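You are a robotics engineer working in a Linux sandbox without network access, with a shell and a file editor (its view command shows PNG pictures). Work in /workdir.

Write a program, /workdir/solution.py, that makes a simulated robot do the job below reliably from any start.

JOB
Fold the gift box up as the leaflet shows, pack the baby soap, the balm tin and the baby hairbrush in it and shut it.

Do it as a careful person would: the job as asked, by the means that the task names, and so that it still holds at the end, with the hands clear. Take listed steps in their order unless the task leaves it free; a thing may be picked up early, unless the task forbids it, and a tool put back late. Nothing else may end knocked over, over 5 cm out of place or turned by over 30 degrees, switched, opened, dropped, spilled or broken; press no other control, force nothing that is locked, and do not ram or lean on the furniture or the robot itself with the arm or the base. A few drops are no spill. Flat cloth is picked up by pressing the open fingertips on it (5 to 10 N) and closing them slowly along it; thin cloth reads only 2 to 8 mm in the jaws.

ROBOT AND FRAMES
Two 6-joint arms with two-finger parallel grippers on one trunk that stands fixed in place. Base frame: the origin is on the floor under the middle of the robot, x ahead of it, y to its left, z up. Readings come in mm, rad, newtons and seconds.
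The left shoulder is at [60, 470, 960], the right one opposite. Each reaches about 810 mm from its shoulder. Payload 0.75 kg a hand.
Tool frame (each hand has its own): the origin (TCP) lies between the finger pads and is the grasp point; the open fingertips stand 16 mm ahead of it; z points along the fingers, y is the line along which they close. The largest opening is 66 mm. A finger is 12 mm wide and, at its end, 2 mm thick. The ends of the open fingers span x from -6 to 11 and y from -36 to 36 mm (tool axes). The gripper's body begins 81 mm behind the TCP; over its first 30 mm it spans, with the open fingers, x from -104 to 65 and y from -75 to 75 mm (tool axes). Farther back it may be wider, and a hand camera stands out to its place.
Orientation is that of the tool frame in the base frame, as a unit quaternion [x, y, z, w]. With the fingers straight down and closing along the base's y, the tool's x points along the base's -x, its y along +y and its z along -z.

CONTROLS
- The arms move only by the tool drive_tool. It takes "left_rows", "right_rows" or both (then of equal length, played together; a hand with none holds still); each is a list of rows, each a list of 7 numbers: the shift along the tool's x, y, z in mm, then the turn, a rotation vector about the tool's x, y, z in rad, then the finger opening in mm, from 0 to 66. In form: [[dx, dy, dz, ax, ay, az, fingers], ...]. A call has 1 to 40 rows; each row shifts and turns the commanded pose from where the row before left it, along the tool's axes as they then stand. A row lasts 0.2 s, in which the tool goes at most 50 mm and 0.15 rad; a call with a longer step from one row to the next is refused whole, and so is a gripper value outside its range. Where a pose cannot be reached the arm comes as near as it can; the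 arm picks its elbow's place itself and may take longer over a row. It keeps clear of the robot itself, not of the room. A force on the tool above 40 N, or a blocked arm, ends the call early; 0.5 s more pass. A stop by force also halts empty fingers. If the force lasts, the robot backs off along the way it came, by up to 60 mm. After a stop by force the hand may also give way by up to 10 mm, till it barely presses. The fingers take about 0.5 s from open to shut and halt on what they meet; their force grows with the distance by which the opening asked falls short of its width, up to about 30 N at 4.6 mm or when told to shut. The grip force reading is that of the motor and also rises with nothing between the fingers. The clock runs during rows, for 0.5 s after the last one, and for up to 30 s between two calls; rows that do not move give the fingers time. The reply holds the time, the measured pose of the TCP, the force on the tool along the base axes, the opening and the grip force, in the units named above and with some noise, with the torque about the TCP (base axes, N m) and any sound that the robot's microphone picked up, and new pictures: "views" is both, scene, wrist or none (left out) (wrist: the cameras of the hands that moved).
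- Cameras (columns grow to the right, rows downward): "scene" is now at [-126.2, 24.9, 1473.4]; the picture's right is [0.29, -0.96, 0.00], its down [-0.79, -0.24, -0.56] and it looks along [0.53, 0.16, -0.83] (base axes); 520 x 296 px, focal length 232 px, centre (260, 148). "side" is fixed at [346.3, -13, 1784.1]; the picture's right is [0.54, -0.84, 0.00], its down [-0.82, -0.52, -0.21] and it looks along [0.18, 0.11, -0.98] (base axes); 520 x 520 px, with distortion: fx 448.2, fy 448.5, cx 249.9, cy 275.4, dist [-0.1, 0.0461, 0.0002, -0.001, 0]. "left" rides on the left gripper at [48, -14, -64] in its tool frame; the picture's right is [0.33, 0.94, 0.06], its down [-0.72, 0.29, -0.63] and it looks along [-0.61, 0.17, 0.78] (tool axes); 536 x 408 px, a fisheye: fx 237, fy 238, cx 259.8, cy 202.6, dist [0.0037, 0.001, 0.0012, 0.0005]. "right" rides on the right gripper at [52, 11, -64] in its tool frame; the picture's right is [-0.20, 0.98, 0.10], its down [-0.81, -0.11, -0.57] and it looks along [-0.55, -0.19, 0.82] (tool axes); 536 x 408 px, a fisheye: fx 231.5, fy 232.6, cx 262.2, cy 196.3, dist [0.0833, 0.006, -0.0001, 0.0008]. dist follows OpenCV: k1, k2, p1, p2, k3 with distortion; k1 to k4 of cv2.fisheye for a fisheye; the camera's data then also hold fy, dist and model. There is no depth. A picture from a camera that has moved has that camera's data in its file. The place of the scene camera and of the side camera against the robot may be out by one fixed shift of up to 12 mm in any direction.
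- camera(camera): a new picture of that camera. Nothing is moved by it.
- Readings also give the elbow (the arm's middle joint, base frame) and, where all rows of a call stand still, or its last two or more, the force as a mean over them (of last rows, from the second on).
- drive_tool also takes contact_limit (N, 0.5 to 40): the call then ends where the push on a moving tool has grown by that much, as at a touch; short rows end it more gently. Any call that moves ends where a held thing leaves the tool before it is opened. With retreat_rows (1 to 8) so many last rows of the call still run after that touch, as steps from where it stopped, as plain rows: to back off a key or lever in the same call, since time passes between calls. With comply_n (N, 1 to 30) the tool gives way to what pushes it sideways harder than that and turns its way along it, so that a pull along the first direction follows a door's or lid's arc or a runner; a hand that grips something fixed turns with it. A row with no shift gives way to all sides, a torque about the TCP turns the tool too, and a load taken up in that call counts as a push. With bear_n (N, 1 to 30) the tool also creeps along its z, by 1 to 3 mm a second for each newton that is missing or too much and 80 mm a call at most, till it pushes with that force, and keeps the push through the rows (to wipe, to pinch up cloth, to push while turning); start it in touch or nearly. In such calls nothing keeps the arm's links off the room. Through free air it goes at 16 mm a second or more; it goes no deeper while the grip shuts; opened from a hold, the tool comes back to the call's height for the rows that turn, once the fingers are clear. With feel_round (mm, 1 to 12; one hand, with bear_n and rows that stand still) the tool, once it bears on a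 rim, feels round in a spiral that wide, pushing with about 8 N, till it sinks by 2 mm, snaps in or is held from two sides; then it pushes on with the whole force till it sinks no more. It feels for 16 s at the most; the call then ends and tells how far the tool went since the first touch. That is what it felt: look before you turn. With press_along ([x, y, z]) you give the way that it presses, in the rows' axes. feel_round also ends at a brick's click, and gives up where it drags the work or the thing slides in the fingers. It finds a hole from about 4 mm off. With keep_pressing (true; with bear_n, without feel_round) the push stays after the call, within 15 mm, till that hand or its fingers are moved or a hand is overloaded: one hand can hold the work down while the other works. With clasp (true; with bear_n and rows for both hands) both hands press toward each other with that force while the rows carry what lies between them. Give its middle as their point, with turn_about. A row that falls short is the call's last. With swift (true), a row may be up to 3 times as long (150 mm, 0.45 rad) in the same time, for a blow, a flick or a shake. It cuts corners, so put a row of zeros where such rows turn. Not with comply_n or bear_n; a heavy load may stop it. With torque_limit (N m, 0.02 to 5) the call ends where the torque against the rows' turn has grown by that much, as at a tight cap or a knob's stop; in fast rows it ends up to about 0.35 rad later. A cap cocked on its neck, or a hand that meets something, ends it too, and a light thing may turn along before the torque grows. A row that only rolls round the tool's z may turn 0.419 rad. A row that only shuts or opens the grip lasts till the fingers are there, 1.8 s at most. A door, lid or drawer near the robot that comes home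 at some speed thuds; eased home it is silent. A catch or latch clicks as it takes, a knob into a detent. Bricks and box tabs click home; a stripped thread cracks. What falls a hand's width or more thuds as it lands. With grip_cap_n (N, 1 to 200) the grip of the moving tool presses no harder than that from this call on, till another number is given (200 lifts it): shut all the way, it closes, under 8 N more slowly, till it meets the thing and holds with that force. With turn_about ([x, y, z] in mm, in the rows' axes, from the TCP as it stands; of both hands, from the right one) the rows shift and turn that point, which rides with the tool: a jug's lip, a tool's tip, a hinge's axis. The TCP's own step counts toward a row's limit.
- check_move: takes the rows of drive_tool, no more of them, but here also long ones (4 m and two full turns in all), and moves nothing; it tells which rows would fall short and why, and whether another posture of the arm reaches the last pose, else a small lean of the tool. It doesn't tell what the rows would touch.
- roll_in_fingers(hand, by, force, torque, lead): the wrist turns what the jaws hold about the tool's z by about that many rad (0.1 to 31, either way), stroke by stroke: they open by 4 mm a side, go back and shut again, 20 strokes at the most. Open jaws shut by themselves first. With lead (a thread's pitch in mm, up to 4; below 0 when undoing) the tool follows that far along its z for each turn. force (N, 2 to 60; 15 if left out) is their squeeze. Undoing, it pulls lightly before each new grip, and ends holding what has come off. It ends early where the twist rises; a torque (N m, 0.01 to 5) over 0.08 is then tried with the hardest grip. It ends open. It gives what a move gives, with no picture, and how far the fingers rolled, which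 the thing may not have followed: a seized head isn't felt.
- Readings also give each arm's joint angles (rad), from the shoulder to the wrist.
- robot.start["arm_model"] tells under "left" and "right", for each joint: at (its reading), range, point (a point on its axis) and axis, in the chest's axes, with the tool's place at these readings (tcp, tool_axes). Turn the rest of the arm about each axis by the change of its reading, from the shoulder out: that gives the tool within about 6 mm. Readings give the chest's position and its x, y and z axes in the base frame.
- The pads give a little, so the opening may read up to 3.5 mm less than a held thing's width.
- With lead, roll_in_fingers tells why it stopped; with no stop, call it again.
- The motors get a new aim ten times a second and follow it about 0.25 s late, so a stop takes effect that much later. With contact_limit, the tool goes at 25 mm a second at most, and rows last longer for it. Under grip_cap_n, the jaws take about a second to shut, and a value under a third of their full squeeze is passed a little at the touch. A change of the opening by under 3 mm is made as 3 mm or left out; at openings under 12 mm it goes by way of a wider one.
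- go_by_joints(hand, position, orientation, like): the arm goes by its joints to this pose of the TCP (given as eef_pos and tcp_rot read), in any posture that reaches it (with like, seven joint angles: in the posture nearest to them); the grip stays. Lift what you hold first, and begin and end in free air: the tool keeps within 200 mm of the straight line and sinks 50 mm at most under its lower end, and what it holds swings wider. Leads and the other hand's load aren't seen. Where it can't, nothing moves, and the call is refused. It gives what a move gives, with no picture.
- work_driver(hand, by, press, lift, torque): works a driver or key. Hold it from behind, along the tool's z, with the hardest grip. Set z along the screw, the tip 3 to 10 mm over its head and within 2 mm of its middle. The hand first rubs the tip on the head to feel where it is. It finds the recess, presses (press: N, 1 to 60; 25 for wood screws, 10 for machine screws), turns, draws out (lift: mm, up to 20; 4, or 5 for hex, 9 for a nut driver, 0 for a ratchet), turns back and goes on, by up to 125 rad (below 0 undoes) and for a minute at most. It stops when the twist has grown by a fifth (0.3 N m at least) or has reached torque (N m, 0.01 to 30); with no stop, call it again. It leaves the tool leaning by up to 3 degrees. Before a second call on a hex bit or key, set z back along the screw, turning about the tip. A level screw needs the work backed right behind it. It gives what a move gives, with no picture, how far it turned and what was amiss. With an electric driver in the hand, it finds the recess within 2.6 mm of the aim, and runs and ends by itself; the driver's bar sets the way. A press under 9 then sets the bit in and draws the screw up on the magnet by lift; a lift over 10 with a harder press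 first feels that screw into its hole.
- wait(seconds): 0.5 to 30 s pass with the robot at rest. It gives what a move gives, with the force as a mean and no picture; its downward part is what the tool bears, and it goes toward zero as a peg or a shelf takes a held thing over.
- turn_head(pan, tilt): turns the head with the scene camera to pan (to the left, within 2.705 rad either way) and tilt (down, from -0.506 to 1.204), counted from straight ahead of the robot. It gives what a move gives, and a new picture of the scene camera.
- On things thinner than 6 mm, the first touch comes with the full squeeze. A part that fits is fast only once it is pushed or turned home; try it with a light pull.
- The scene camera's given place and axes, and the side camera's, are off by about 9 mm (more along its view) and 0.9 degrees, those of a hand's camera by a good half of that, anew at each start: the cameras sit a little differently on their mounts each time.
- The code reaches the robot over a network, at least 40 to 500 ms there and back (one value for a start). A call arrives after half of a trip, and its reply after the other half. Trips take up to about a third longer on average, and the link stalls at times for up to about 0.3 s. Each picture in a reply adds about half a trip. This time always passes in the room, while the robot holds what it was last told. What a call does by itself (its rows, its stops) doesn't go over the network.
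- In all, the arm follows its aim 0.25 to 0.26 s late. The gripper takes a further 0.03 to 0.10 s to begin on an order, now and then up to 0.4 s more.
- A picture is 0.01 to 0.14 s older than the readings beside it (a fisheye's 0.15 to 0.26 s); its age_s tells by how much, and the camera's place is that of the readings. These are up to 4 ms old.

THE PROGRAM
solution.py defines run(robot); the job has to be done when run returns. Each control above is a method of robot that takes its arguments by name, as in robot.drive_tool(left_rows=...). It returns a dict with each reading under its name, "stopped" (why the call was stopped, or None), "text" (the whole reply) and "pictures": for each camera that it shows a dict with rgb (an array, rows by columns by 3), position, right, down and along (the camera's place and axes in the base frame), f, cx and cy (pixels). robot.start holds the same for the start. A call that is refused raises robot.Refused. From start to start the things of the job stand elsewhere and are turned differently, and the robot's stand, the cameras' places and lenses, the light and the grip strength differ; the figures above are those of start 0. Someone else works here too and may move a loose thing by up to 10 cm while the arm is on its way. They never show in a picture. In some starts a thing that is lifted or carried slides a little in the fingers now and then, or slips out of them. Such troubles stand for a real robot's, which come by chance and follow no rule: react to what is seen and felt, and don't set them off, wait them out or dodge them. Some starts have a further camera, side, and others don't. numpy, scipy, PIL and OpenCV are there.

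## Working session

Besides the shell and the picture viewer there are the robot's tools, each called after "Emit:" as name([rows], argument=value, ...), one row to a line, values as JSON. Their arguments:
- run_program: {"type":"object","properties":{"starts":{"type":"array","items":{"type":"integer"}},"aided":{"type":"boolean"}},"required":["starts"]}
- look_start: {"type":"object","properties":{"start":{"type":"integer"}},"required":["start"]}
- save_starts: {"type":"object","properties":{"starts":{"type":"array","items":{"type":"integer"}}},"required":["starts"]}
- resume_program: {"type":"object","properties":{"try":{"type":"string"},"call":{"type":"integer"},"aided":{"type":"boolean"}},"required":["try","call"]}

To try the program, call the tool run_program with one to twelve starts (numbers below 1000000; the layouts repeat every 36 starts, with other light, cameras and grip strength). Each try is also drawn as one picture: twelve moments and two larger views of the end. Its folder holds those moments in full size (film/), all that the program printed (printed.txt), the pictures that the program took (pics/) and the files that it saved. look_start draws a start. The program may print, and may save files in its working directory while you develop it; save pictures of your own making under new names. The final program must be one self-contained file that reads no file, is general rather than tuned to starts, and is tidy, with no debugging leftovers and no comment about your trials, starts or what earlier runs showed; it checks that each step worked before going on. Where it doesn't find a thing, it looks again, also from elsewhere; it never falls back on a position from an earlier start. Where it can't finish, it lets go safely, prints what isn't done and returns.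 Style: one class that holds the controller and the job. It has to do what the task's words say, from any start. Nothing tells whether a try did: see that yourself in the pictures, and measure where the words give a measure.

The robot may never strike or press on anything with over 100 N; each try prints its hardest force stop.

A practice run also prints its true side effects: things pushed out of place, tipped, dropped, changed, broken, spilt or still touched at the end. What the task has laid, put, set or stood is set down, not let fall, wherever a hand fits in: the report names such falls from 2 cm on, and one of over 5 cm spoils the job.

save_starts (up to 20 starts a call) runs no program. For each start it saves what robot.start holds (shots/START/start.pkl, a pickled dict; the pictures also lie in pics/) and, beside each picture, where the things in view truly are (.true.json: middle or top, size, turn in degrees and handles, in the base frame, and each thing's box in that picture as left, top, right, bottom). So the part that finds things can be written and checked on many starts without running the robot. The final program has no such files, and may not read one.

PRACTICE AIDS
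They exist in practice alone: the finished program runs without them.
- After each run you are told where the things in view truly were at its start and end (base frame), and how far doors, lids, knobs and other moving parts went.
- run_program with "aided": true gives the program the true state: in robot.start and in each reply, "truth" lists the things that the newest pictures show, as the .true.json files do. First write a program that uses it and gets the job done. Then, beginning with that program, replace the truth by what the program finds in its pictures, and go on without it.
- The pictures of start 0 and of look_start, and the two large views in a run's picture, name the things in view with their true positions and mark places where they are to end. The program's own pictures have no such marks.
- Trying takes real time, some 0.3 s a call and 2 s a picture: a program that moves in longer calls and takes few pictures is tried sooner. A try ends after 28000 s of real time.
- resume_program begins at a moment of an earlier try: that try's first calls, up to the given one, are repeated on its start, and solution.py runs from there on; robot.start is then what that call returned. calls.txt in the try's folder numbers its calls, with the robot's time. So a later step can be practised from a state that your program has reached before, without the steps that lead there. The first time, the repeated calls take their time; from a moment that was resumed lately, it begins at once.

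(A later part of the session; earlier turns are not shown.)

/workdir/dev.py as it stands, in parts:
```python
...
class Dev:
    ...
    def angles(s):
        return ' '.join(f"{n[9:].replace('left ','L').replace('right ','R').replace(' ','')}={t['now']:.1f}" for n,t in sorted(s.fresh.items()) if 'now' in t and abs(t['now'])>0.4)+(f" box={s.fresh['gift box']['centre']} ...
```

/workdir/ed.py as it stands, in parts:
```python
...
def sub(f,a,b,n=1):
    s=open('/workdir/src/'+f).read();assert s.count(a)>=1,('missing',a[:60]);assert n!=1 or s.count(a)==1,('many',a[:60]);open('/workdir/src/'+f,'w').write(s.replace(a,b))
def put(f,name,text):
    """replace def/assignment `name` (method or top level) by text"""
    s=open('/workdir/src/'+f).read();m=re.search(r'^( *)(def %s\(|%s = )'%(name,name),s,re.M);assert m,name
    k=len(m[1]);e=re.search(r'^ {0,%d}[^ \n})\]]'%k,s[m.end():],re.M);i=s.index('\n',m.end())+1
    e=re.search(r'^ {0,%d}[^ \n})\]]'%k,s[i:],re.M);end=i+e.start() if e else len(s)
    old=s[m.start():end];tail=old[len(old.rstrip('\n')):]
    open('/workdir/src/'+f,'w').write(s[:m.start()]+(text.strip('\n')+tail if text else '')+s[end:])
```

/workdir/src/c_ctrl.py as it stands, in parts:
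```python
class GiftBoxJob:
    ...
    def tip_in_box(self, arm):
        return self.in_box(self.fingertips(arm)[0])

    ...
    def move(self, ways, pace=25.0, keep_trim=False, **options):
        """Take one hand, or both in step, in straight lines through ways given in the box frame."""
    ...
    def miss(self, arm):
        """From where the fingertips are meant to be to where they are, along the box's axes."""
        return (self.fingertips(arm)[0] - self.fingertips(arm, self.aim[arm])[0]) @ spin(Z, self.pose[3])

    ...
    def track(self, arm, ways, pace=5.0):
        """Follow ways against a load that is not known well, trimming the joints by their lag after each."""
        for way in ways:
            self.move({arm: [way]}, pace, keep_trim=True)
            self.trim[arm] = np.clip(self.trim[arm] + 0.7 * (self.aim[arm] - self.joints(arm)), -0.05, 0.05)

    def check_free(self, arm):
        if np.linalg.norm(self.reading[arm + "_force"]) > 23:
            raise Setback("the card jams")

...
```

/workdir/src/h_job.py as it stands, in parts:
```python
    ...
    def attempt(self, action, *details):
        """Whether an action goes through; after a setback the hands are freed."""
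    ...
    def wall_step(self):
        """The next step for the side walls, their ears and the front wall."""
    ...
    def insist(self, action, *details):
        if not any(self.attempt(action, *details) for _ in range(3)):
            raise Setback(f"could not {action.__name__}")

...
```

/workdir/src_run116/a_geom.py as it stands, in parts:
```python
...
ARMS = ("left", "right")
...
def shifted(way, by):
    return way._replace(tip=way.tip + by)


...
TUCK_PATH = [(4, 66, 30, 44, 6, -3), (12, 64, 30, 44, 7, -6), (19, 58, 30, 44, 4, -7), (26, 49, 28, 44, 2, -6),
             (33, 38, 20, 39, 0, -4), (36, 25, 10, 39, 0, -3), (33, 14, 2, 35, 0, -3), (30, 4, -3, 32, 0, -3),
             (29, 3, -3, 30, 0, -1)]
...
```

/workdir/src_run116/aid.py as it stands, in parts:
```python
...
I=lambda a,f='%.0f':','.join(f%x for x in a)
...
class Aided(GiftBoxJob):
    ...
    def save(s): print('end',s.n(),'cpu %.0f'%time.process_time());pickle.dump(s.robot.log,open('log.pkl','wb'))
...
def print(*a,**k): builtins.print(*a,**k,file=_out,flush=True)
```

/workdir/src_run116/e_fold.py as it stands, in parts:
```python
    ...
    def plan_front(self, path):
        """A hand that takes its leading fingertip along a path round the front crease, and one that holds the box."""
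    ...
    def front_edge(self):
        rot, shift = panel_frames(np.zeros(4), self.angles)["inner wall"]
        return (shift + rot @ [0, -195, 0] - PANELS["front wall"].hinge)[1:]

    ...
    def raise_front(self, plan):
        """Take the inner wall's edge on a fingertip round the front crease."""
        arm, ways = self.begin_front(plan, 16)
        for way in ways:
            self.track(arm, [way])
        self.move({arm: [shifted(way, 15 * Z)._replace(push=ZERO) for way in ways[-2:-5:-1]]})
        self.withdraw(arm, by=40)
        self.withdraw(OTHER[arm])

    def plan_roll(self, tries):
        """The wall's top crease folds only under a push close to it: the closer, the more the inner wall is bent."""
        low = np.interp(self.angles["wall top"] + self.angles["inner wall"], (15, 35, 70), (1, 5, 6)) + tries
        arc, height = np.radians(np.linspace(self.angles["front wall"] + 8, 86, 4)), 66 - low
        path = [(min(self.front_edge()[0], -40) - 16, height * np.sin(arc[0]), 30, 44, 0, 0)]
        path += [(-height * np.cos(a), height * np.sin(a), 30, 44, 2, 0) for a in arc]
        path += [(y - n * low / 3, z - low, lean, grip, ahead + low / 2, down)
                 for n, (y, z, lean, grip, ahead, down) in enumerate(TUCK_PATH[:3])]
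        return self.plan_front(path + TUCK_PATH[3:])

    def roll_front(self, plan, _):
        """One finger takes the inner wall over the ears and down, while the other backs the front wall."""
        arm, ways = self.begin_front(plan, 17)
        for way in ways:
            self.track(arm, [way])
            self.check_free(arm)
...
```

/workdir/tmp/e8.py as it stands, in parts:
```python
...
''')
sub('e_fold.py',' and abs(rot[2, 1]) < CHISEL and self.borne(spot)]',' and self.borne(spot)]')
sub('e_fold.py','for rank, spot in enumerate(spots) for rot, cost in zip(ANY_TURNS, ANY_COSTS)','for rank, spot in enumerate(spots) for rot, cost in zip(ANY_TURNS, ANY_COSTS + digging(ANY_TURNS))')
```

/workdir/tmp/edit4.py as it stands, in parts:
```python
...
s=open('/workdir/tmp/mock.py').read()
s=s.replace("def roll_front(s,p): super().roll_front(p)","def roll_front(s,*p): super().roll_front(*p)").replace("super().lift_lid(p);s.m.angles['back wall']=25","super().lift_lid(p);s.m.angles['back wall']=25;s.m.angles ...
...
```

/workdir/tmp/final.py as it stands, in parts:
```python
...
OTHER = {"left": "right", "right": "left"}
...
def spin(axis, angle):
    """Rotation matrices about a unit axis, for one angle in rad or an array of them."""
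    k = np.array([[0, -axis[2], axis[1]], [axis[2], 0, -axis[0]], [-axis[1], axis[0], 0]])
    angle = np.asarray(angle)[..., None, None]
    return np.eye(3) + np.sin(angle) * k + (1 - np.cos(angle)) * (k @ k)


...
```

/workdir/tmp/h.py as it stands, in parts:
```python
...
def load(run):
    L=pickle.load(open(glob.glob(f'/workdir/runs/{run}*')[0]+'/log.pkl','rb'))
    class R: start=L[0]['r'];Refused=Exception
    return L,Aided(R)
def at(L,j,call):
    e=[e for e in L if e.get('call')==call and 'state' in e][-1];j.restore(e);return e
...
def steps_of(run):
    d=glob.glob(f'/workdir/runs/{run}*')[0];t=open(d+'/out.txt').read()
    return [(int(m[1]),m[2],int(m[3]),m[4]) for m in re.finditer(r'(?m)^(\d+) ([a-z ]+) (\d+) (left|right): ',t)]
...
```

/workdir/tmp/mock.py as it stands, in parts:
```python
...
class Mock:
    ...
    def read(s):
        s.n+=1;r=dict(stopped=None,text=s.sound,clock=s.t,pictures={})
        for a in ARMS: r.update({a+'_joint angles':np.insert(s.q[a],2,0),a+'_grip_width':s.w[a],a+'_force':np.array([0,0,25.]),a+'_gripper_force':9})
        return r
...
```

```bash
cd /workdir && for s in 335 329 337 338 339 350; do echo == $s; awk '/^   [0-9]+ [lr]:/{f=1} f{print}' runs/118_start$s/out.txt | grep -v "left the tool"| cut -c1-110 | sed -n '8,20p'; grep -c "roll the inner" runs/118_start$s/out.txt; done
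```

```text
== 335
   687 r:(2,-115,53) m(2,-0,1) F(-3,-3,1) w44 fw=87 iw=22 wt=2
   690 r:(-0,-108,52) m(-0,-1,-1) F(-3,-9,4) w43 fw=91 lfe=102 rfe=102 wt=10
   693 r:(0,-97,50) m(0,2,-1) F(-2,-8,7) w44 fw=91 iw=36 lfe=111 rfe=111 wt=33
   696 r:(1,-93,45) m(1,1,1) F(-3,-6,7) w44 fw=91 iw=38 lfe=110 rfe=111 wt=51
   699 r:(1,-87,40) m(1,-2,1) F(-1,-3,7) w44 fw=91 iw=38 lfe=108 rfe=108 wt=65
   702 r:(-1,-76,31) m(-1,0,-1) F(-2,-1,4) w40 fw=91 iw=39 wt=81
   705 r:(0,-76,21) m(0,-1,-0) F(-3,-1,3) w40 fw=88 iw=39 rfe=90 wt=94
   708 r:(2,-78,14) m(2,-2,1) F(-3,-4,5) w33 fw=88 iw=49 wt=97
   711 r:(3,-79,5) m(3,-2,0) F(-1,-3,3) w31 fw=89 iw=56 rfe=90 wt=97
   714 r:(3,-80,4) m(3,-2,0) F(-1,-2,3) w30 fw=89 iw=58 rfe=90 wt=96
   718 r:(3,-85,4) m(3,-4,0) F(-4,-7,6) w18 fw=89 iw=94 rfe=90 wt=76
   722 r:(4,-87,3) m(4,-3,-0) F(4,2,-1) w13 fw=90 iw=99 rfe=90 wt=80
   ! 723 heard: click, click
1
== 329
   678 r:(2,-116,55) m(2,-1,2) F(0,-2,-2) w44 fw=84 iw=19 wt=4
   681 r:(3,-99,60) m(3,7,6) F(-2,-3,0) w44 fw=90 wt=10
   684 r:(2,-91,51) m(2,8,-1) F(2,-3,8) w44 fw=90 iw=40 wt=26
   687 r:(3,-89,46) m(3,4,1) F(3,1,8) w45 fw=90 iw=42 wt=41
   690 r:(2,-92,39) m(2,-7,-1) F(3,2,7) w44 fw=84 iw=42 wt=66
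   693 r:(-1,-87,29) m(-1,-10,-2) F(-1,0,4) w40 fw=86 iw=43 wt=87
   696 r:(-3,-78,20) m(-3,-3,-2) F(-2,0,4) w40 fw=88 iw=39 wt=97
   699 r:(-1,-76,14) m(-1,-0,0) F(-3,-1,4) w35 fw=88 iw=48 wt=97
   702 r:(1,-78,5) m(1,-0,-0) F(-3,-0,2) w31 fw=89 iw=56 wt=97
   705 r:(1,-79,3) m(1,-2,-0) F(-2,-0,2) w29 fw=89 iw=62 wt=94
   709 r:(-0,-83,2) m(-0,-2,-2) F(-2,-2,1) w19 fw=90 iw=107 wt=70
   713 r:(-2,-87,2) m(-2,-3,-2) F(3,1,-1) w13 fw=90 iw=109 wt=70
   716 r:(-3,-87,1) m(-3,0,-2) F(2,1,1) w9 fw=90 iw=109 wt=71
1
== 337
   815 r:(36,-116,55) m(1,-1,0) F(-1,-3,0) w44 fw=86 iw=17 wt=2
   818 r:(34,-106,54) m(-1,0,-0) F(-2,-7,3) w43 fw=91 wt=9
   821 r:(35,-99,52) m(0,-0,-0) F(-2,-10,6) w43 fw=91 iw=30 lfe=109 rfe=109 wt=23
   824 r:(35,-94,46) m(0,-1,-1) F(-2,-7,8) w44 fw=91 iw=30 lfe=109 rfe=109 wt=50
   827 r:(36,-85,39) m(1,0,-1) F(-2,-3,5) w44 fw=91 iw=30 lfe=109 rfe=109 wt=70
   830 r:(38,-76,36) m(3,1,4) F(-2,-4,8) w39 fw=91 iw=33 lfe=103 rfe=103 wt=77
   833 r:(34,-74,22) m(-1,1,-0) F(0,-1,3) w39 fw=88 iw=35 lfe=91 rfe=91 wt=96
   836 r:(35,-76,15) m(0,0,1) F(-1,-1,4) w34 fw=88 iw=48 lfe=90 rfe=90 wt=98
   839 r:(34,-76,3) m(-1,1,-2) F(-1,-1,3) w34 fw=89 iw=55 lfe=90 rfe=90 wt=97
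   842 r:(34,-77,3) m(-1,1,-1) F(-1,-3,-0) w31 fw=89 iw=57 lfe=90 rfe=90 wt=97
   846 r:(36,-82,5) m(1,-1,1) F(0,-2,-1) w19 fw=90 iw=108 lfe=90 rfe=90 wt=70
   849 r:(36,-84,3) m(1,0,-1) F(4,7,-1) w13 fw=90 iw=108 lfe=90 rfe=90 wt=70
   852 r:(35,-85,3) m(-0,2,-1) F(3,7,-0) w9 fw=90 iw=109 lfe=90 rfe=90 wt=71
1
== 338
   654 r:(1,-116,53) m(1,-1,-2) F(-3,-4,1) w44 fw=86 iw=16 wt=2
   657 r:(-2,-106,54) m(-2,0,-1) F(-4,-8,3) w43 fw=91 iw=22 lfe=98 rfe=98 wt=10
   660 r:(-2,-101,51) m(-2,-2,-2) F(-5,-10,7) w43 fw=91 iw=28 lfe=110 rfe=110 wt=27
   663 r:(0,-94,45) m(0,-2,-2) F(-3,-7,8) w44 fw=91 iw=28 lfe=110 rfe=110 wt=53
   666 r:(2,-86,40) m(2,-1,1) F(-3,-4,6) w44 fw=91 iw=27 lfe=109 rfe=109 wt=70
   669 r:(3,-76,35) m(3,1,3) F(-3,-2,6) w39 fw=91 iw=28 lfe=102 rfe=101 wt=82
   672 r:(4,-73,30) m(4,1,8) F(-4,-4,11) w40 fw=90 iw=35 wt=93
   675 r:(-0,-76,11) m(-0,0,-2) F(-3,-3,6) w33 fw=91 iw=49 wt=98
   678 r:(-1,-78,4) m(-1,-0,-1) F(-2,-2,4) w31 fw=90 iw=55 wt=98
   681 r:(-0,-79,4) m(-0,-1,-0) F(-5,-6,4) w30 fw=90 iw=56 lfe=92 wt=98
   685 r:(0,-85,3) m(0,-4,-0) F(-6,-7,6) w17 fw=89 iw=94 lfe=90 rfe=90 wt=76
   689 r:(1,-87,3) m(1,-3,-1) F(-6,-7,8) w13 fw=90 iw=108 lfe=90 rfe=90 wt=70
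   692 r:(2,-88,3) m(2,-1,-1) F(3,3,1) w9 fw=90 iw=109 lfe=90 rfe=90 wt=71
1
== 339
   767 r:(-33,-116,55) m(2,-1,1) F(-3,-4,1) w44 fw=86 iw=23 wt=2
   770 r:(-36,-108,53) m(-1,-1,-2) F(-2,-8,2) w43 fw=91 lfe=102 rfe=102 wt=10
   773 r:(-35,-103,50) m(0,-4,-2) F(-4,-11,7) w43 fw=91 iw=36 lfe=111 rfe=111 wt=25
   776 r:(-35,-91,46) m(-0,3,-0) F(-0,-5,5) w44 fw=91 iw=37 lfe=110 rfe=110 wt=48
   779 r:(-35,-86,41) m(-0,-1,0) F(-2,-3,6) w44 fw=91 iw=38 lfe=106 rfe=106 wt=63
   782 r:(-35,-76,34) m(0,1,1) F(-4,-2,6) w39 fw=91 iw=40 lfe=99 rfe=98 wt=74
   785 r:(-34,-75,25) m(1,0,2) F(-2,-2,2) w39 fw=91 iw=41 wt=88
   788 r:(-34,-78,16) m(1,-2,2) F(-3,-2,4) w32 fw=88 iw=49 lfe=90 wt=97
   791 r:(-35,-78,6) m(0,-1,-0) F(-2,-2,2) w32 fw=89 iw=57 lfe=90 wt=97
   794 r:(-34,-80,5) m(1,-3,-0) F(-5,-5,2) w28 fw=89 iw=61 lfe=90 wt=97
   798 r:(-33,-85,5) m(2,-3,-1) F(-4,-6,4) w20 fw=89 iw=93 lfe=90 wt=76
   802 r:(-32,-87,5) m(3,-3,-0) F(-2,-3,1) w13 fw=90 iw=109 lfe=90 wt=70
   805 r:(-32,-88,5) m(3,-1,0) F(5,5,0) w9 fw=90 iw=109 lfe=90 wt=71
1
== 350
   684 r:(-34,-116,53) m(1,-0,0) F(-3,-3,2) w44 fw=86 iw=22 wt=2
   687 r:(-37,-106,52) m(-2,1,-2) F(-3,-8,4) w43 fw=91 wt=9
   690 r:(-37,-99,50) m(-2,1,-1) F(-5,-11,6) w43 fw=91 iw=36 lfe=111 rfe=111 wt=24
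   693 r:(-36,-92,45) m(-1,1,-0) F(-4,-6,7) w44 fw=91 iw=36 lfe=111 rfe=111 wt=45
   696 r:(-33,-87,40) m(2,-2,0) F(-2,-3,6) w44 fw=91 iw=36 lfe=108 rfe=108 wt=63
   699 r:(-32,-77,34) m(3,-0,2) F(-2,-2,5) w39 fw=91 iw=37 lfe=100 rfe=101 wt=76
   702 r:(-35,-74,24) m(0,1,2) F(-1,-1,2) w39 fw=89 iw=37 wt=92
   705 r:(-33,-76,14) m(2,-0,1) F(-2,-3,4) w33 fw=88 iw=48 lfe=90 rfe=90 wt=97
   708 r:(-35,-78,5) m(-0,-0,0) F(-1,-1,4) w32 fw=89 iw=57 lfe=90 rfe=90 wt=97
   711 r:(-35,-78,5) m(0,-1,1) F(-3,-4,5) w30 fw=89 iw=59 lfe=90 rfe=90 wt=97
   714 r:(-35,-81,5) m(0,0,1) F(-2,-2,2) w21 fw=89 iw=84 lfe=90 rfe=90 wt=82
   718 r:(-35,-86,2) m(0,-2,-2) F(3,3,-0) w13 fw=90 iw=109 lfe=90 rfe=90 wt=70
   721 r:(-35,-86,2) m(0,1,-2) F(3,4,-1) w9 fw=90 iw=109 lfe=90 rfe=90 wt=72
1
```

```bash
cd /workdir && ls runs/118_start335/pics/*.png | sed 's/.*\///' | sort -n | tail -16 | tr '\n' ' '; python - <<'E'
import glob,os,cv2,numpy as np
fs=sorted(glob.glob('/workdir/runs/118_start335/pics/*.png'),key=lambda f:int(os.path.basename(f).split('_')[0]))[-9:]
ims=[]
for f in fs:
    im=cv2.imread(f)
    if 'scene' in f: im=cv2.resize(im[70:250,170:406],(536,408),interpolation=cv2.INTER_CUBIC)
    cv2.putText(im,os.path.basename(f),(3,14),0,.5,(0,0,255),1);ims.append(im)
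cv2.imwrite('/workdir/tmp/mo.png',np.vstack([np.hstack(ims[i:i+3]) for i in (0,3,6)]))
E
```

```text
1248_right.png 1264_scene.png 1267_left.png 1270_left.png 1274_left.png 1278_right.png 1297_scene.png 1300_left.png 1303_left.png 1306_left.png 1336_scene.png 1339_scene.png 1342_left.png 1345_left.png 1355_scene.png 1358_scene.png 
```

View /workdir/tmp/mo.png

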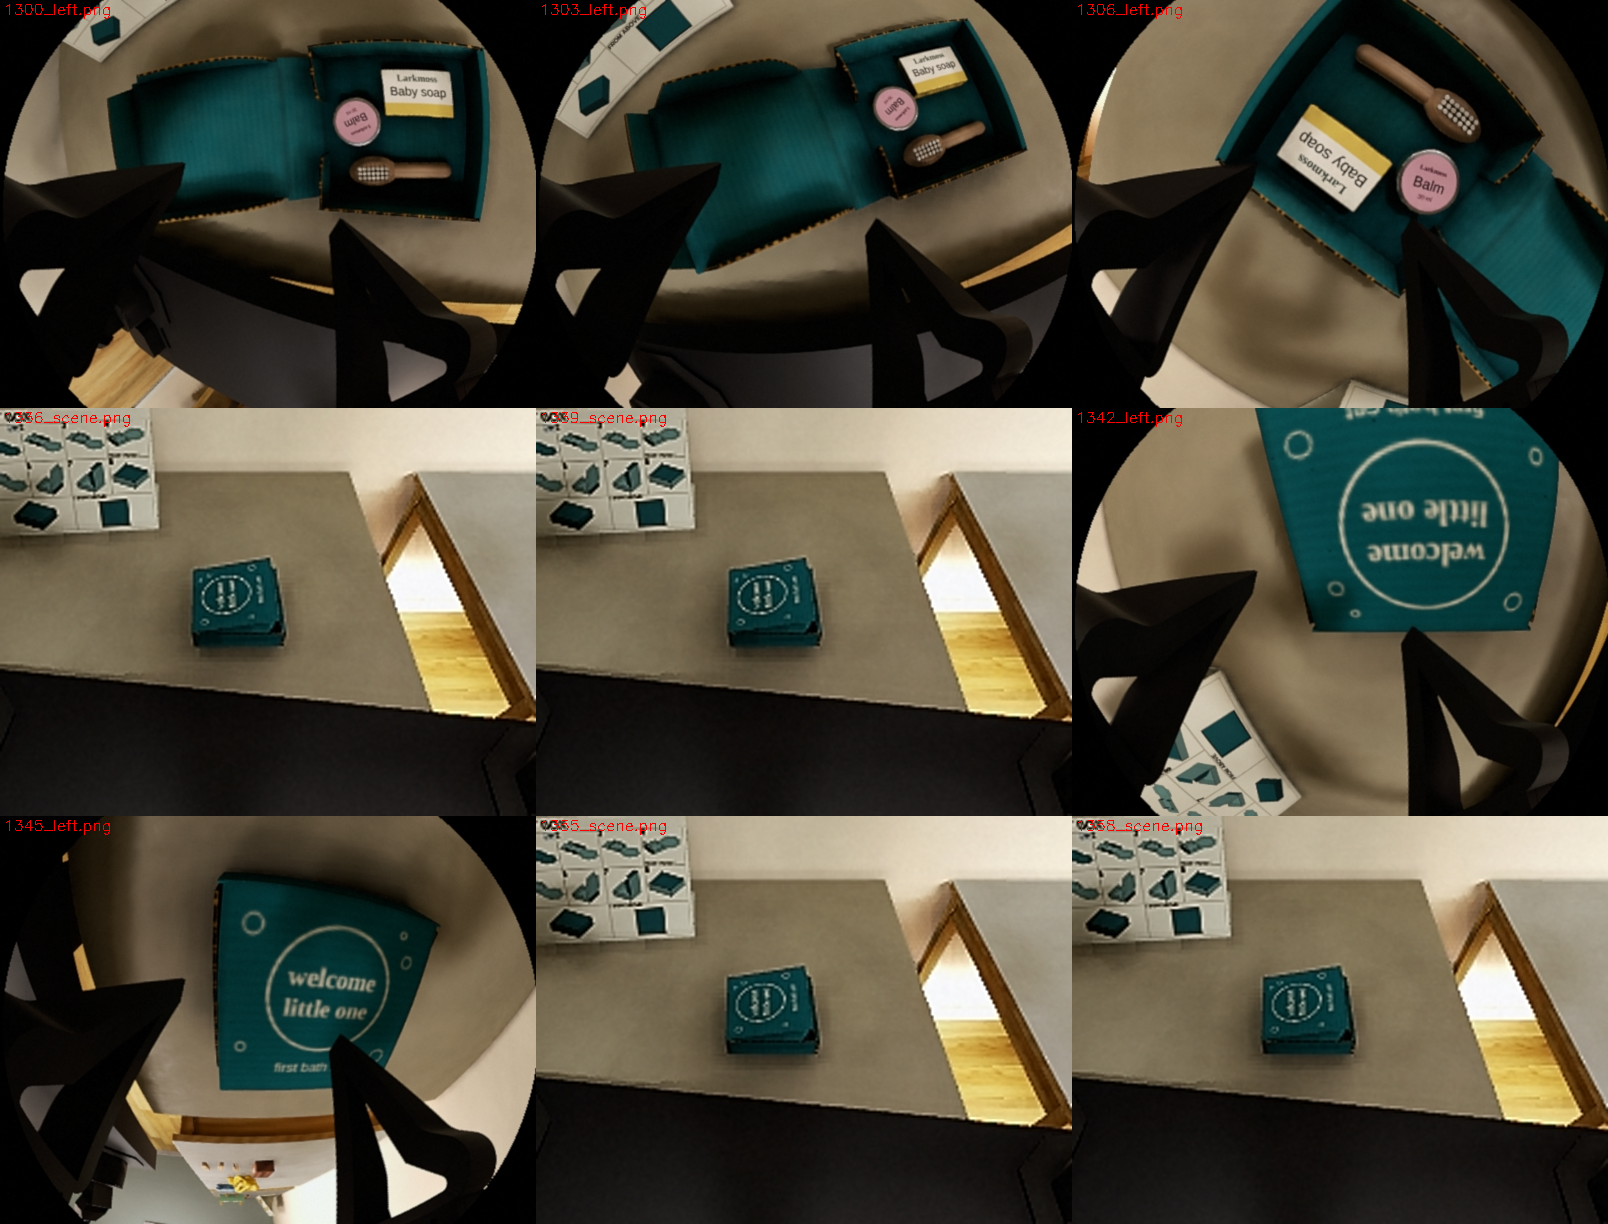

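```bash
cd /workdir && cat tmp/h.py; cat tmp/c4.py; ls runs/11[3-8]*/log.pkl | wc -l
```

```text
import pickle,glob,sys
exec(open('/workdir/solution.py').read().replace("_out=open('out.txt','w')","_out=sys.stdout"))
from PIL import Image
def load(run):
    L=pickle.load(open(glob.glob(f'/workdir/runs/{run}*')[0]+'/log.pkl','rb'))
    class R: start=L[0]['r'];Refused=Exception
    return L,Aided(R)
def at(L,j,call):
    e=[e for e in L if e.get('call')==call and 'state' in e][-1];j.restore(e);return e
def views_of(L,j,call):
    e=[e for e in L[:call+1] if 'views' in e][-1]
    return e,[j.without_hand(View(n,p,q,np.zeros(6),*find_features(p))) for n,p,q in e['views']]
def overlay(j,V,name='/workdir/tmp/v.png',k=1.5):
    ims=[]
    for v in V:
        im=cv2.resize(v.picture['rgb'],None,fx=k,fy=k,interpolation=cv2.INTER_CUBIC)
        P=edge_points(edge_ends(j.pose,j.angles)).reshape(-1,3)
        for p in j.pixels(v,P): cv2.circle(im,tuple(np.int32(np.clip((p+.5)*k,-5,3000)).tolist()),0,(255,0,0))
        ims.append(im)
    H=max(i.shape[0] for i in ims)
    Image.fromarray(np.hstack([np.pad(i,((0,H-i.shape[0]),(0,0),(0,0))) for i in ims])).save(name)
def steps_of(run):
    d=glob.glob(f'/workdir/runs/{run}*')[0];t=open(d+'/out.txt').read()
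    return [(int(m[1]),m[2],int(m[3]),m[4]) for m in re.finditer(r'(?m)^(\d+) ([a-z ]+) (\d+) (left|right): ',t)]
def truth_at(L,call,back=10):
    T={}
    for e in L[call-back:call+1]: T.update({tname(t['name']):t['now'] for t in e['r'].get('truth') or [] if 'now' in t})
    return T
exec(open('/workdir/tmp/h.py').read())
import os
for run in sorted(os.listdir('runs')):
    if run[:3] not in ('113','115','108','107') : continue
    st=[s for s in steps_of(run) if s[1].startswith('roll')]
    if not st: continue
    L,j=load(run)
    for call,_,cost,arm in st:
        c0=max(e['call'] for e in L[:call] if 'call' in e);at(L,j,c0);rows=[]
        for n in range(c0+1,call):
            r=L[n]['r']
            if 'left_force' not in r: continue
            j.reading=r;t=j.tip_in_box(arm)
            if j.opening(arm)<25 and rows: break
            if t[2]<90 and 26<j.opening(arm)<50: rows.append(np.linalg.norm(r[arm+'_force']))
        print(run,I(rows[-13:]))
31
```

```bash
cd /workdir && export OMP_NUM_THREADS=1 && cat > tmp/c5.py <<'E'
exec(open('/workdir/tmp/h.py').read())
import os
for run in sorted(os.listdir('runs')):
    if run[:3] not in ('113','115','118') or not os.path.exists(f'runs/{run}/log.pkl'): continue
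    st=[s for s in steps_of(run) if s[1].startswith('shut')]
    if not st: continue
    try: L,j=load(run)
    except Exception: continue
    for call,_,cost,arm in st:
        c0=max(e['call'] for e in L[:call] if 'call' in e);at(L,j,c0);rows=[];o=OTHER[arm];p0=j.pose.copy()
        c1=min(e['call'] for e in L[call:] if 'call' in e);p1=[e for e in L if e.get('call')==c1][-1]['state']['pose']
        for n in range(call-5,call-1):
            r=L[n]['r'];j.reading=r;R=spin(Z,j.pose[3])
            rows.append(f"L m{I(j.tip_in_box(arm)[1:])} F{I((np.array(r[arm+'_force'])@R)[1:])}"+(f" T{I(j.tip_in_box(o)[1:])} F{I((np.array(r[o+'_force'])@R)[1:])}" if n<call-3 else ''))
        print(run[:3],run[-3:],' | '.join(rows),'d',I((p1-p0)[:2]))
E
python tmp/c5.py
```

```text
113 253 L m65,57 F4,3 T-76,58 F-3,1 | L m60,50 F6,18 T-82,52 F-7,-4 | L m63,38 F-1,3 | L m61,33 F2,17 d 1,-3
113 255 L m65,55 F3,4 T-78,57 F-4,0 | L m65,50 F6,17 T-81,52 F-6,-4 | L m66,42 F-1,4 | L m63,33 F3,14 d 2,-5
113 259 L m63,56 F4,7 T-77,57 F-4,-1 | L m60,52 F9,21 T-79,55 F-7,-2 | L m62,43 F1,3 | L m63,33 F2,10 d 1,-1
113 261 L m64,57 F4,5 T-76,55 F-4,-0 | L m61,53 F9,22 T-79,52 F-6,-3 | L m62,44 F-1,2 | L m63,33 F1,8 d 1,-0
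113 262 L m64,56 F3,2 T-77,56 F-5,1 | L m61,47 F6,13 T-84,51 F-7,-2 | L m62,38 F0,3 | L m60,33 F0,16 d 4,-4
113 263 L m65,55 F3,3 T-76,57 F-3,-1 | L m62,46 F7,14 T-82,52 F-8,-2 | L m63,39 F-1,3 | L m62,31 F1,15 d -1,-0
113 265 L m66,55 F3,3 T-74,59 F-4,-0 | L m64,49 F6,16 T-81,52 F-6,-2 | L m64,39 F1,2 | L m63,33 F5,17 d 1,-0
113 266 L m65,57 F4,6 T-79,56 F-3,-1 | L m60,50 F4,15 T-84,51 F-6,-3 | L m62,43 F0,4 | L m62,33 F3,14 d 0,-5
113 268 L m63,56 F4,3 T-75,56 F-5,-0 | L m61,54 F6,16 T-78,53 F-6,-4 | L m62,46 F1,4 | L m62,34 F0,11 d -0,3
113 272 L m64,55 F4,5 T-77,55 F-6,-0 | L m64,44 F3,8 T-82,51 F-5,1 | L m64,42 F1,3 | L m62,33 F1,14 d 0,-2
113 285 L m64,57 F5,3 T-75,58 F-4,0 | L m60,50 F7,17 T-83,52 F-7,-3 | L m63,40 F1,3 | L m61,33 F2,16 d 1,-2
115 288 L m66,56 F5,3 T-76,56 F-4,1 | L m63,52 F7,17 T-81,52 F-6,-2 | L m64,42 F0,4 | L m62,33 F2,12 d 3,-3
115 289 L m66,55 F3,2 T-78,58 F-7,0 | L m67,44 F4,11 T-81,52 F-6,-1 | L m65,41 F1,3 | L m62,35 F2,13 d 1,-3
115 290 L m65,54 F4,2 T-75,56 F-4,1 | L m63,52 F9,17 T-79,54 F-4,-0 | L m64,42 F1,3 | L m64,34 F-1,13 d -1,1
115 292 L m66,55 F4,2 T-75,56 F-5,2 | L m63,52 F6,16 T-79,51 F-7,-3 | L m66,42 F-1,2 | L m64,34 F0,14 d -1,3
115 298 L m64,56 F4,4 T-78,57 F-4,1 | L m61,50 F7,16 T-83,53 F-7,-2 | L m64,39 F0,3 | L m61,33 F5,14 d 2,-3
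115 299 L m65,56 F3,4 T-77,54 F-3,-0 | L m62,50 F4,14 T-80,52 F-5,-3 | L m64,44 F-1,4 | L m65,32 F1,13 d -1,0
115 301 L m64,57 F4,7 T-79,55 F-6,-1 | L m63,44 F3,8 T-83,52 F-6,-1 | L m62,40 F1,3 | L m59,33 F2,15 d 3,-6
115 313 L m64,56 F2,2 T-76,57 F-5,0 | L m59,47 F7,16 T-85,51 F-7,-4 | L m61,37 F0,3 | L m59,33 F2,17 d 4,-4
115 315 L m65,54 F4,3 T-78,55 F-5,0 | L m61,51 F6,14 T-82,51 F-6,-3 | L m61,49 F2,6 | L m62,34 F1,10 d 1,-2
115 316 L m65,54 F4,4 T-78,56 F-5,1 | L m61,51 F7,15 T-82,52 F-8,-2 | L m62,44 F1,4 | L m61,32 F4,13 d 1,-5
115 322 L m65,56 F4,3 T-77,56 F-6,1 | L m62,49 F7,14 T-83,51 F-7,-3 | L m62,42 F0,4 | L m61,33 F2,15 d 2,-3
118 329 L m64,57 F6,3 T-78,54 F-5,3 | L m60,53 F13,16 T-84,50 F-8,-4 | L m64,39 F0,4 | L m63,34 F3,14 d 3,-3
118 336 L m64,56 F4,5 T-77,56 F-5,-1 | L m62,45 F3,10 T-82,51 F-6,-2 | L m63,41 F-0,3 | L m63,32 F1,14 d 0,-1
118 340 L m64,56 F4,6 T-78,54 F-5,-0 | L m61,50 F9,16 T-82,51 F-9,-3 | L m63,41 F1,3 | L m63,33 F2,14 d 2,-3
118 344 L m63,57 F5,5 T-78,57 F-5,-0 | L m61,50 F5,16 T-82,52 F-7,-4 | L m63,43 F0,2 | L m62,34 F2,8 d 0,-2
118 347 L m64,57 F5,2 T-76,56 F-4,0 | L m61,54 F8,16 T-81,52 F-8,-3 | L m63,43 F-0,4 | L m62,34 F1,13 d 1,-2
118 349 L m62,57 F4,5 T-77,56 F-5,-1 | L m61,44 F4,9 T-83,52 F-5,0 | L m61,42 F-1,4 | L m60,33 F2,13 d 2,-4
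```

```bash
cd /workdir && cat x2.py; cat ed.py; sed -n 272,279p src/a_geom.py; grep -n "^6[0-9][0-9] " runs/118_start342/out.txt | tail -4
```

```text
def run(robot):
    j=None
    for run_,call in RESUMES if robot.start.get('clock',1)>0 else ():
        L=pickle.load(open(f'/workdir/runs/{run_}/log.pkl','rb'));t=[e['r'] for e in L[:call+1] if 'left_eef_pos' in e['r']][-1];del L
        if all(np.abs(np.subtract(t[a+'_eef_pos'],robot.start[a+'_eef_pos'])).max()<3 for a in ARMS): j=Aided(robot,(run_,call));break
    try:
        if j: body(j,run_,call)
        else: j=Aided(robot);j.work()
    except Exception:
        import traceback;print(traceback.format_exc()[-600:])
    j.save()
RESUMES=[('108_start251',768),('108_start251',819)]
def body(j,run_,call):
    j.last_step=('fold the right wing',1)
    if call==819: j.look('floor','wall top')
    j.fold_and_pack()
import re
def sub(f,a,b,n=1):
    s=open('/workdir/src/'+f).read();assert s.count(a)>=1,('missing',a[:60]);assert n!=1 or s.count(a)==1,('many',a[:60]);open('/workdir/src/'+f,'w').write(s.replace(a,b))
def put(f,name,text):
    """replace def/assignment `name` (method or top level) by text"""
    s=open('/workdir/src/'+f).read();m=re.search(r'^( *)(def %s\(|%s = )'%(name,name),s,re.M);assert m,name
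    k=len(m[1]);e=re.search(r'^ {0,%d}[^ \n})\]]'%k,s[m.end():],re.M);i=s.index('\n',m.end())+1
    e=re.search(r'^ {0,%d}[^ \n})\]]'%k,s[i:],re.M);end=i+e.start() if e else len(s)
    old=s[m.start():end];tail=old[len(old.rstrip('\n')):]
    open('/workdir/src/'+f,'w').write(s[:m.start()]+(text.strip('\n')+tail if text else '')+s[end:])
WALL_GRASPS = [(x, -88.2, 90, 40) for x in (-30, 0, 30)] + [(x, y, 0, 30) for x in (-86.5, 86.5) for y in (-25, 10)]
BITE_TILT, RELEASE_TILT, BITE_PRESS = 35.0, 42.0, 25.0
# The leading fingertip's way down the inner wall, from the front crease: y, z, lean, opening, push along y and z.
TUCK_PATH = [(4, 66, 30, 44, 6, -3), (12, 64, 30, 44, 7, -6), (19, 58, 30, 44, 4, -7), (26, 49, 28, 44, 2, -6),
             (33, 38, 20, 39, 0, -4), (36, 25, 10, 39, 0, -3), (33, 14, 2, 35, 0, -3), (30, 4, -3, 32, 0, -3),
             (29, 3, -3, 30, 0, -1)]
# How far from its edge the lid is pushed, by its slope. Once its crease has given, only a low push takes the back
# wall along.
36:616 raise the front wall 0 right: 626 look fw=45 wt=-5/1 iw=25/18
37:633 true the right side 0 left: 643 look rs=86 wt=-6/1 iw=23/18
38:649 true the right side 0 left: 659 look d(4,1,-0,-0) rs=92 wt=-6/1 iw=22/18
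39:667 true the left side 0 left: 676 look d(-7,0,-0,0) ls=90 lbe=88 wt=-4/1 iw=23/18
```

```bash
cd /workdir && export OMP_NUM_THREADS=1 && cp -r src src_run118 && cat > tmp/ed1.py <<'E'
import sys;sys.path.insert(0,'/workdir')
from ed import *
sub('a_geom.py','''             (29, 3, -3, 30, 0, -1)]
''','''             (29, 3, -3, 30, 0, -1)]
# The same for a wall that has sprung open again: the rear finger raises it, and the other wipes down close to it.
WIPE_PATH = [(-2, 58, 45, 36, 1, 0), (10, 59, 45, 36, 3, 0), (22, 59, 45, 36, 4, -1), (21, 50, 35, 29, 3, -4),
             (21, 40, 20, 24, 2, -8), (21, 28, 8, 24, 2, -8), (19, 17, 0, 21, 2, -6), (18, 10, -3, 21, 0, -4)]
''')
put('e_fold.py','plan_roll','''
    def plan_roll(self, tries):
        """The wall's top crease folds only under a push close to it: the closer, the more the inner wall is bent."""
        bent = self.angles["wall top"] + self.angles["inner wall"]
        if bent > 55:
            arc = np.radians(np.linspace(min(self.angles["front wall"], 55) - 8, 76, 3))
            return self.plan_front([(-60 * np.cos(a), 60 * np.sin(a), 45, 36, 0, 0) for a in arc] + WIPE_PATH)
        low = np.interp(bent, (15, 35, 70), (1, 5, 6)) + tries
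        arc, height = np.radians(np.linspace(self.angles["front wall"] + 8, 86, 4)), 66 - low
        path = [(min(self.front_edge()[0], -40) - 16, height * np.sin(arc[0]), 30, 44, 0, 0)]
        path += [(-height * np.cos(a), height * np.sin(a), 30, 44, 2, 0) for a in arc]
        path += [(y - n * low / 3, z - low, lean, grip, ahead + low / 2, down)
                 for n, (y, z, lean, grip, ahead, down) in enumerate(TUCK_PATH[:3])]
        return self.plan_front(path + TUCK_PATH[3:])
''')
sub('e_fold.py','''            self.track(arm, [way])
            self.check_free(arm)
        for grip in (19, 13, 7, 0):''','''            self.track(arm, [way])
            if self.reading[arm + "_force"][2] > 13 and self.miss(arm)[2] > 5:      # it rests on the ears: draw them back
                self.move({arm: [shifted(way, -16 * Y), way]}, pace=4, keep_trim=True)
            self.check_free(arm)
        for grip in (19, 13, 7, 0):''')
E
python tmp/ed1.py
cat > x2.py <<'E'
def run(robot):
    j=None
    for run_,call in RESUMES if robot.start.get('clock',1)>0 else ():
        L=pickle.load(open(f'/workdir/runs/{run_}/log.pkl','rb'));t=[e['r'] for e in L[:call+1] if 'left_eef_pos' in e['r']][-1];del L
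        if all(np.abs(np.subtract(t[a+'_eef_pos'],robot.start[a+'_eef_pos'])).max()<3 for a in ARMS): j=Aided(robot,(run_,call));break
    try:
        body(j,run_,call)
    except Exception:
        import traceback;print(traceback.format_exc()[-600:])
    j.save()
RESUMES=[('118_start342',676)]
def once(j):
    step=j.wall_step();j.tries[step.title]+=1;j.attempt(j.do,step);j.insist(j.look,*step.moved)
def body(j,run_,call):
    j.loud=('roll',);keep=list(TUCK_PATH)
    TUCK_PATH[-2:]=[(30,10,-3,32,0,0),(29,12,-3,30,0,6)]
    once(j);TUCK_PATH[:]=keep
    for _ in range(4):
        if j.wall_step(): once(j)
E
sh mk2.sh x2.py
cat > tmp/f1.py <<'E'
exec(open('/workdir/tmp/h.py').read())
import os
for run in sorted(os.listdir('runs')):
    if run[:3] not in ('115','118') or not os.path.exists(f'runs/{run}/log.pkl'): continue
    st=[s for s in steps_of(run) if s[1].startswith('roll')]
    if not st: continue
    L,j=load(run);call=st[0][0]
    at(L,j,max(e['call'] for e in L[:call] if 'call' in e));j.load=None
    a=j.plan_roll(0)[:2];j.angles.update({'front wall':54,'wall top':42,'inner wall':78})
    try: b=j.plan_roll(1)[:2]
    except Setback: b=None
    print(run,I(j.pose*[1,1,1,57.3]),a,b)
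E
python tmp/f1.py
```

```text
115_start288 480,-15,741,-0 (np.float64(8.422518617296584), 'right') (np.float64(6.189472605389354), 'right')
115_start289 439,27,743,-14 (np.float64(8.34408562031423), 'right') (np.float64(5.632848484959331), 'right')
115_start290 405,-30,751,15 (np.float64(4.40050861366338), 'right') (np.float64(4.266367974481581), 'right')
115_start292 470,-28,746,-2 (np.float64(6.231485262336111), 'right') (np.float64(4.973315271391827), 'right')
115_start298 453,-38,733,1 (np.float64(5.4590033602608905), 'right') (np.float64(4.659428154472399), 'right')
115_start299 423,-72,746,1 (np.float64(6.688548944271375), 'right') (np.float64(5.698570872669015), 'right')
115_start301 423,3,737,-16 (np.float64(2.6826465898933183), 'right') (np.float64(2.6826465898933183), 'right')
115_start313 424,26,742,0 (np.float64(6.9426586367028715), 'right') (np.float64(5.618018832471423), 'right')
115_start315 406,-21,734,-11 (np.float64(4.432152904151148), 'right') (np.float64(3.4444210862069395), 'right')
115_start316 426,21,744,2 (np.float64(7.116643610203234), 'right') (np.float64(5.506694709638916), 'right')
115_start322 432,13,734,1 (np.float64(7.063602243846303), 'right') (np.float64(5.968695129710384), 'right')
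118_start329 447,-118,734,15 (np.float64(8.111282084273823), 'right') (np.float64(8.111282084273823), 'right')
118_start336 418,18,742,2 (np.float64(5.515537266237241), 'right') (np.float64(3.8250486409541447), 'right')
118_start340 412,30,737,3 (np.float64(5.721972290360206), 'right') (np.float64(5.318766601020519), 'right')
118_start342 407,22,734,1 (np.float64(6.127158803146514), 'right') (np.float64(4.20833550661111), 'right')
118_start344 412,31,742,1 (np.float64(8.282345777820584), 'right') (np.float64(5.546384133237152), 'right')
118_start347 436,-64,746,3 (np.float64(5.3936252416591035), 'right') (np.float64(5.383931055998952), 'right')
118_start349 389,42,742,1 (np.float64(6.440216552604148), 'right') (np.float64(3.2187140687692817), 'right')
```

Emit:
resume_program(try="118_start342", call=676, aided=true)

```text
start 342: the program ran to its end; ended at 2174 s after 207 calls; force stops 0; side effects: none; picture: runs/119_start342/film.png
truly, at the start (base frame, mm): gift box middle [343.0, 221.0, 733.0], turned -4.0 degrees; baby soap middle [353.0, -39.0, 743.0], turned 117.0 degrees; gift box inside top [343.0, 223.0, 735.0], turned -4.0 degrees; balm tin middle [348.0, -127.0, 741.0], turned 73.0 degrees; baby hairbrush middle [506.0, 29.0, 742.0], turned 21.0 degrees; gift box inner wall middle [331.0, 50.0, 733.0], turned to 0.0 degrees (shut 90.0, open 0.0); gift box wall top middle [332.0, 77.0, 733.0], turned to -0.0 degrees (shut 90.0, open 0.0); gift box front wall middle [334.0, 105.0, 733.0], turned to -0.0 degrees (shut 90.0, open 0.0); gift box right front ear middle [445.0, 96.0, 733.0], turned to -0.0 degrees (shut 90.0, open 0.0); gift box left front ear middle [224.0, 112.0, 733.0], turned to -0.0 degrees (shut 90.0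, open 0.0); gift box back wall middle [351.0, 337.0, 733.0], turned to -0.0 degrees (shut 90.0, open 0.0); gift box right side middle [454.0, 213.0, 733.0], turned to 0.0 degrees (shut 90.0, open 0.0); gift box right back ear middle [462.0, 329.0, 733.0], turned to 0.0 degrees (shut 90.0, open 0.0); gift box left side middle [232.0, 229.0, 733.0], turned to 0.0 degrees (shut 90.0, open 0.0); gift box left back ear middle [240.0, 344.0, 733.0], turned to 0.0 degrees (shut 90.0, open 0.0); gift box lid middle [359.0, 448.0, 733.0], turned to 0.0 degrees (shut 90.0, open 0.0)
truly, at the end (base frame, mm): gift box middle [408.0, 20.0, 733.0], turned 1.0 degrees; baby soap middle [509.0, -310.0, 743.0], turned 90.0 degrees; gift box inside top [408.0, 21.0, 735.0], turned 1.0 degrees; balm tin middle [405.0, -307.0, 741.0], turned 119.0 degrees; baby hairbrush middle [591.0, -296.0, 742.0], turned 91.0 degrees; gift box wall top middle [409.0, -69.0, 783.0], turned to 71.2 degrees (shut 90.0, open 0.0); gift box left front ear middle [352.0, -70.0, 758.0], turned to 89.6 degrees (shut 90.0, open 0.0); gift box inner wall middle [409.0, -63.0, 760.0], turned to 102.7 degrees (shut 90.0, open 0.0); gift box front wall middle [409.0, -72.0, 758.0], turned to 89.3 degrees (shut 90.0, open 0.0); gift box left side middle [321.0, 18.0, 758.0], turned to 89.1 degrees (shut 90.0, open 0.0); gift box right front ear middle [466.0, -68.0, 758.0], turned to 89.6 degrees (shut 90.0, open 0.0); gift box right side middle [494.0, 21.0, 758.0], turned to 90.3 degrees (shut 90.0, open 0.0); gift box left back ear middle [346.0, 108.0, 758.0], turned to 87.4 degrees (shut 90.0, open 0.0); gift box right back ear middle [465.0, 110.0, 758.0], turned to 88.2 degrees (shut 90.0, open 0.0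); gift box back wall middle [405.0, 136.0, 733.0], turned to -0.1 degrees (shut 90.0, open 0.0); gift box lid middle [403.0, 247.0, 733.0], turned to 0.1 degrees (shut 90.0, open 0.0)
truly, parts that move: gift box inner wall turns from 90 (shut) to 0 (open) degrees: 0 at the start, 0 to 110.7 on the way, 102.7 at the end; gift box wall top turns from 90 (shut) to 0 (open) degrees: -0 at the start, -0.1 to 98 on the way, 71.2 at the end; gift box front wall turns from 90 (shut) to 0 (open) degrees: -0 at the start, -0.1 to 91.3 on the way, 89.3 at the end; gift box right front ear turns from 90 (shut) to 0 (open) degrees: -0 at the start, -74.9 to 171.2 on the way, 89.6 at the end; gift box left front ear turns from 90 (shut) to 0 (open) degrees: -0 at the start, -56.3 to 166.1 on the way, 89.6 at the end; gift box back wall turns from 90 (shut) to 0 (open) degrees: -0 at the start, -0.1 to 0.1 on the way, -0.1 at the end; gift box right side turns from 90 (shut) to 0 (open) degrees: 0 at the start, 0 to 160 on the way, 90.3 at the end; gift box right back ear turns from 90 (shut) to 0 (open) degrees: 0 at the start, -74.8 to 159 on the way, 88.2 at the end
```

```bash
cd /workdir; d=$(ls -d runs/* | tail -1); echo $d; grep -v "left the tool" $d/out.txt | cut -c1-120 | awk '{k=$5; if (k==p && k ~ /^w2[4-7]$/) c++; else c=0; p=k; if (c<2 || c%4==0) print}' | sed -n '12,110p'
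```

```text
runs/119_start342
   715 r:(36,-86,40) m(1,-1,1) F(-2,-4,6) w44 fw=91 iw=31 lfe=107 rfe=107 wt=68
   718 r:(37,-76,33) m(2,1,1) F(-3,-1,4) w39 fw=91 iw=33 lfe=98 rfe=97 wt=82
   721 r:(35,-73,22) m(0,2,0) F(-2,-2,4) w39 fw=90 iw=33 wt=96
   724 r:(36,-75,16) m(1,2,2) F(-1,1,4) w36 fw=91 iw=44 wt=98
   727 r:(36,-77,13) m(1,0,3) F(-3,-3,3) w30 fw=90 iw=52 wt=98
   730 r:(36,-77,17) m(1,1,4) F(-2,-1,-3) w31 fw=90 iw=50 wt=97
   733 r:(38,-80,18) m(3,1,5) F(0,-1,-2) w22 fw=89 iw=63 rfe=90 wt=96
   736 r:(38,-81,17) m(3,3,5) F(5,3,-0) w20 fw=89 iw=74 rfe=90 wt=88
   739 r:(36,-83,18) m(1,4,5) F(4,1,0) w15 fw=90 iw=111 rfe=90 wt=69
   742 r:(38,-86,18) m(3,2,6) F(4,4,1) w8 fw=90 iw=111 rfe=90 wt=69
   745 r:(37,-87,19) m(-1,-1,1) F(2,9,-0) w8 fw=90 iw=110 rfe=90 wt=70
   748 r:(36,-90,19) m(-2,-1,1) F(3,10,-1) w14 fw=90 iw=109 rfe=90 wt=70
   751 r:(37,-93,18) m(-1,-2,-0) F(3,9,-1) w18 fw=90 iw=109 rfe=90 wt=70
   754 r:(37,-95,17) m(-1,-2,-1) F(-0,6,-2) w22 fw=90 iw=109 rfe=90 wt=70
   757 r:(37,-98,18) m(-1,-4,-0) F(2,9,-1) w26 fw=90 iw=109 rfe=90 wt=70
   760 r:(37,-98,18) m(-1,-3,-0) F(1,8,-2) w26 fw=90 iw=109 rfe=90 wt=70
   769 r:(38,-98,19) m(-0,-3,1) F(-1,1,-2) w25 fw=90 iw=109 rfe=90 wt=70
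   772 r:(39,-97,20) m(1,-3,2) F(1,1,-1) w25 fw=90 iw=109 rfe=90 wt=70
   781 r:(39,-96,19) m(1,-1,0) F(1,1,-2) w25 fw=90 iw=108 rfe=90 wt=70
   793 r:(30,-83,20) m(-8,12,2) F(3,3,-2) w25 fw=90 iw=108 rfe=90 wt=70
   799 r:(31,-81,23) m(-7,13,4) F(2,-2,0) w26 fw=90 iw=108 rfe=90 wt=70
   802 r:(31,-81,23) m(-7,13,4) F(2,-1,1) w26 fw=90 iw=108 rfe=90 wt=70
   805 r:(28,-71,28) m(-2,10,6) F(1,1,-1) w66 fw=90 iw=107 rfe=90 wt=70
   808 r:(25,-69,99) m(-3,2,1) F(0,-0,-2) w66 fw=90 iw=107 rfe=90 wt=70
   811 l:(-24,36,73) m(1,-1,1) F(-0,0,-1) w0 fw=90 iw=107 rfe=90 wt=70
811 roll the inner wall in 6 right: 821 look rfe=90 fw=89 wt=89/70 iw=90/107
833 press the tabs home 0 right: 842 look fw=90 wt=90/70 iw=90/106
853 press the tabs home 0 right: 862 look fw=89 wt=90/70 iw=90/105
874 press the tabs home 0 right: 883 look fw=89 wt=89/71 iw=90/103
end 883 cpu 94
```

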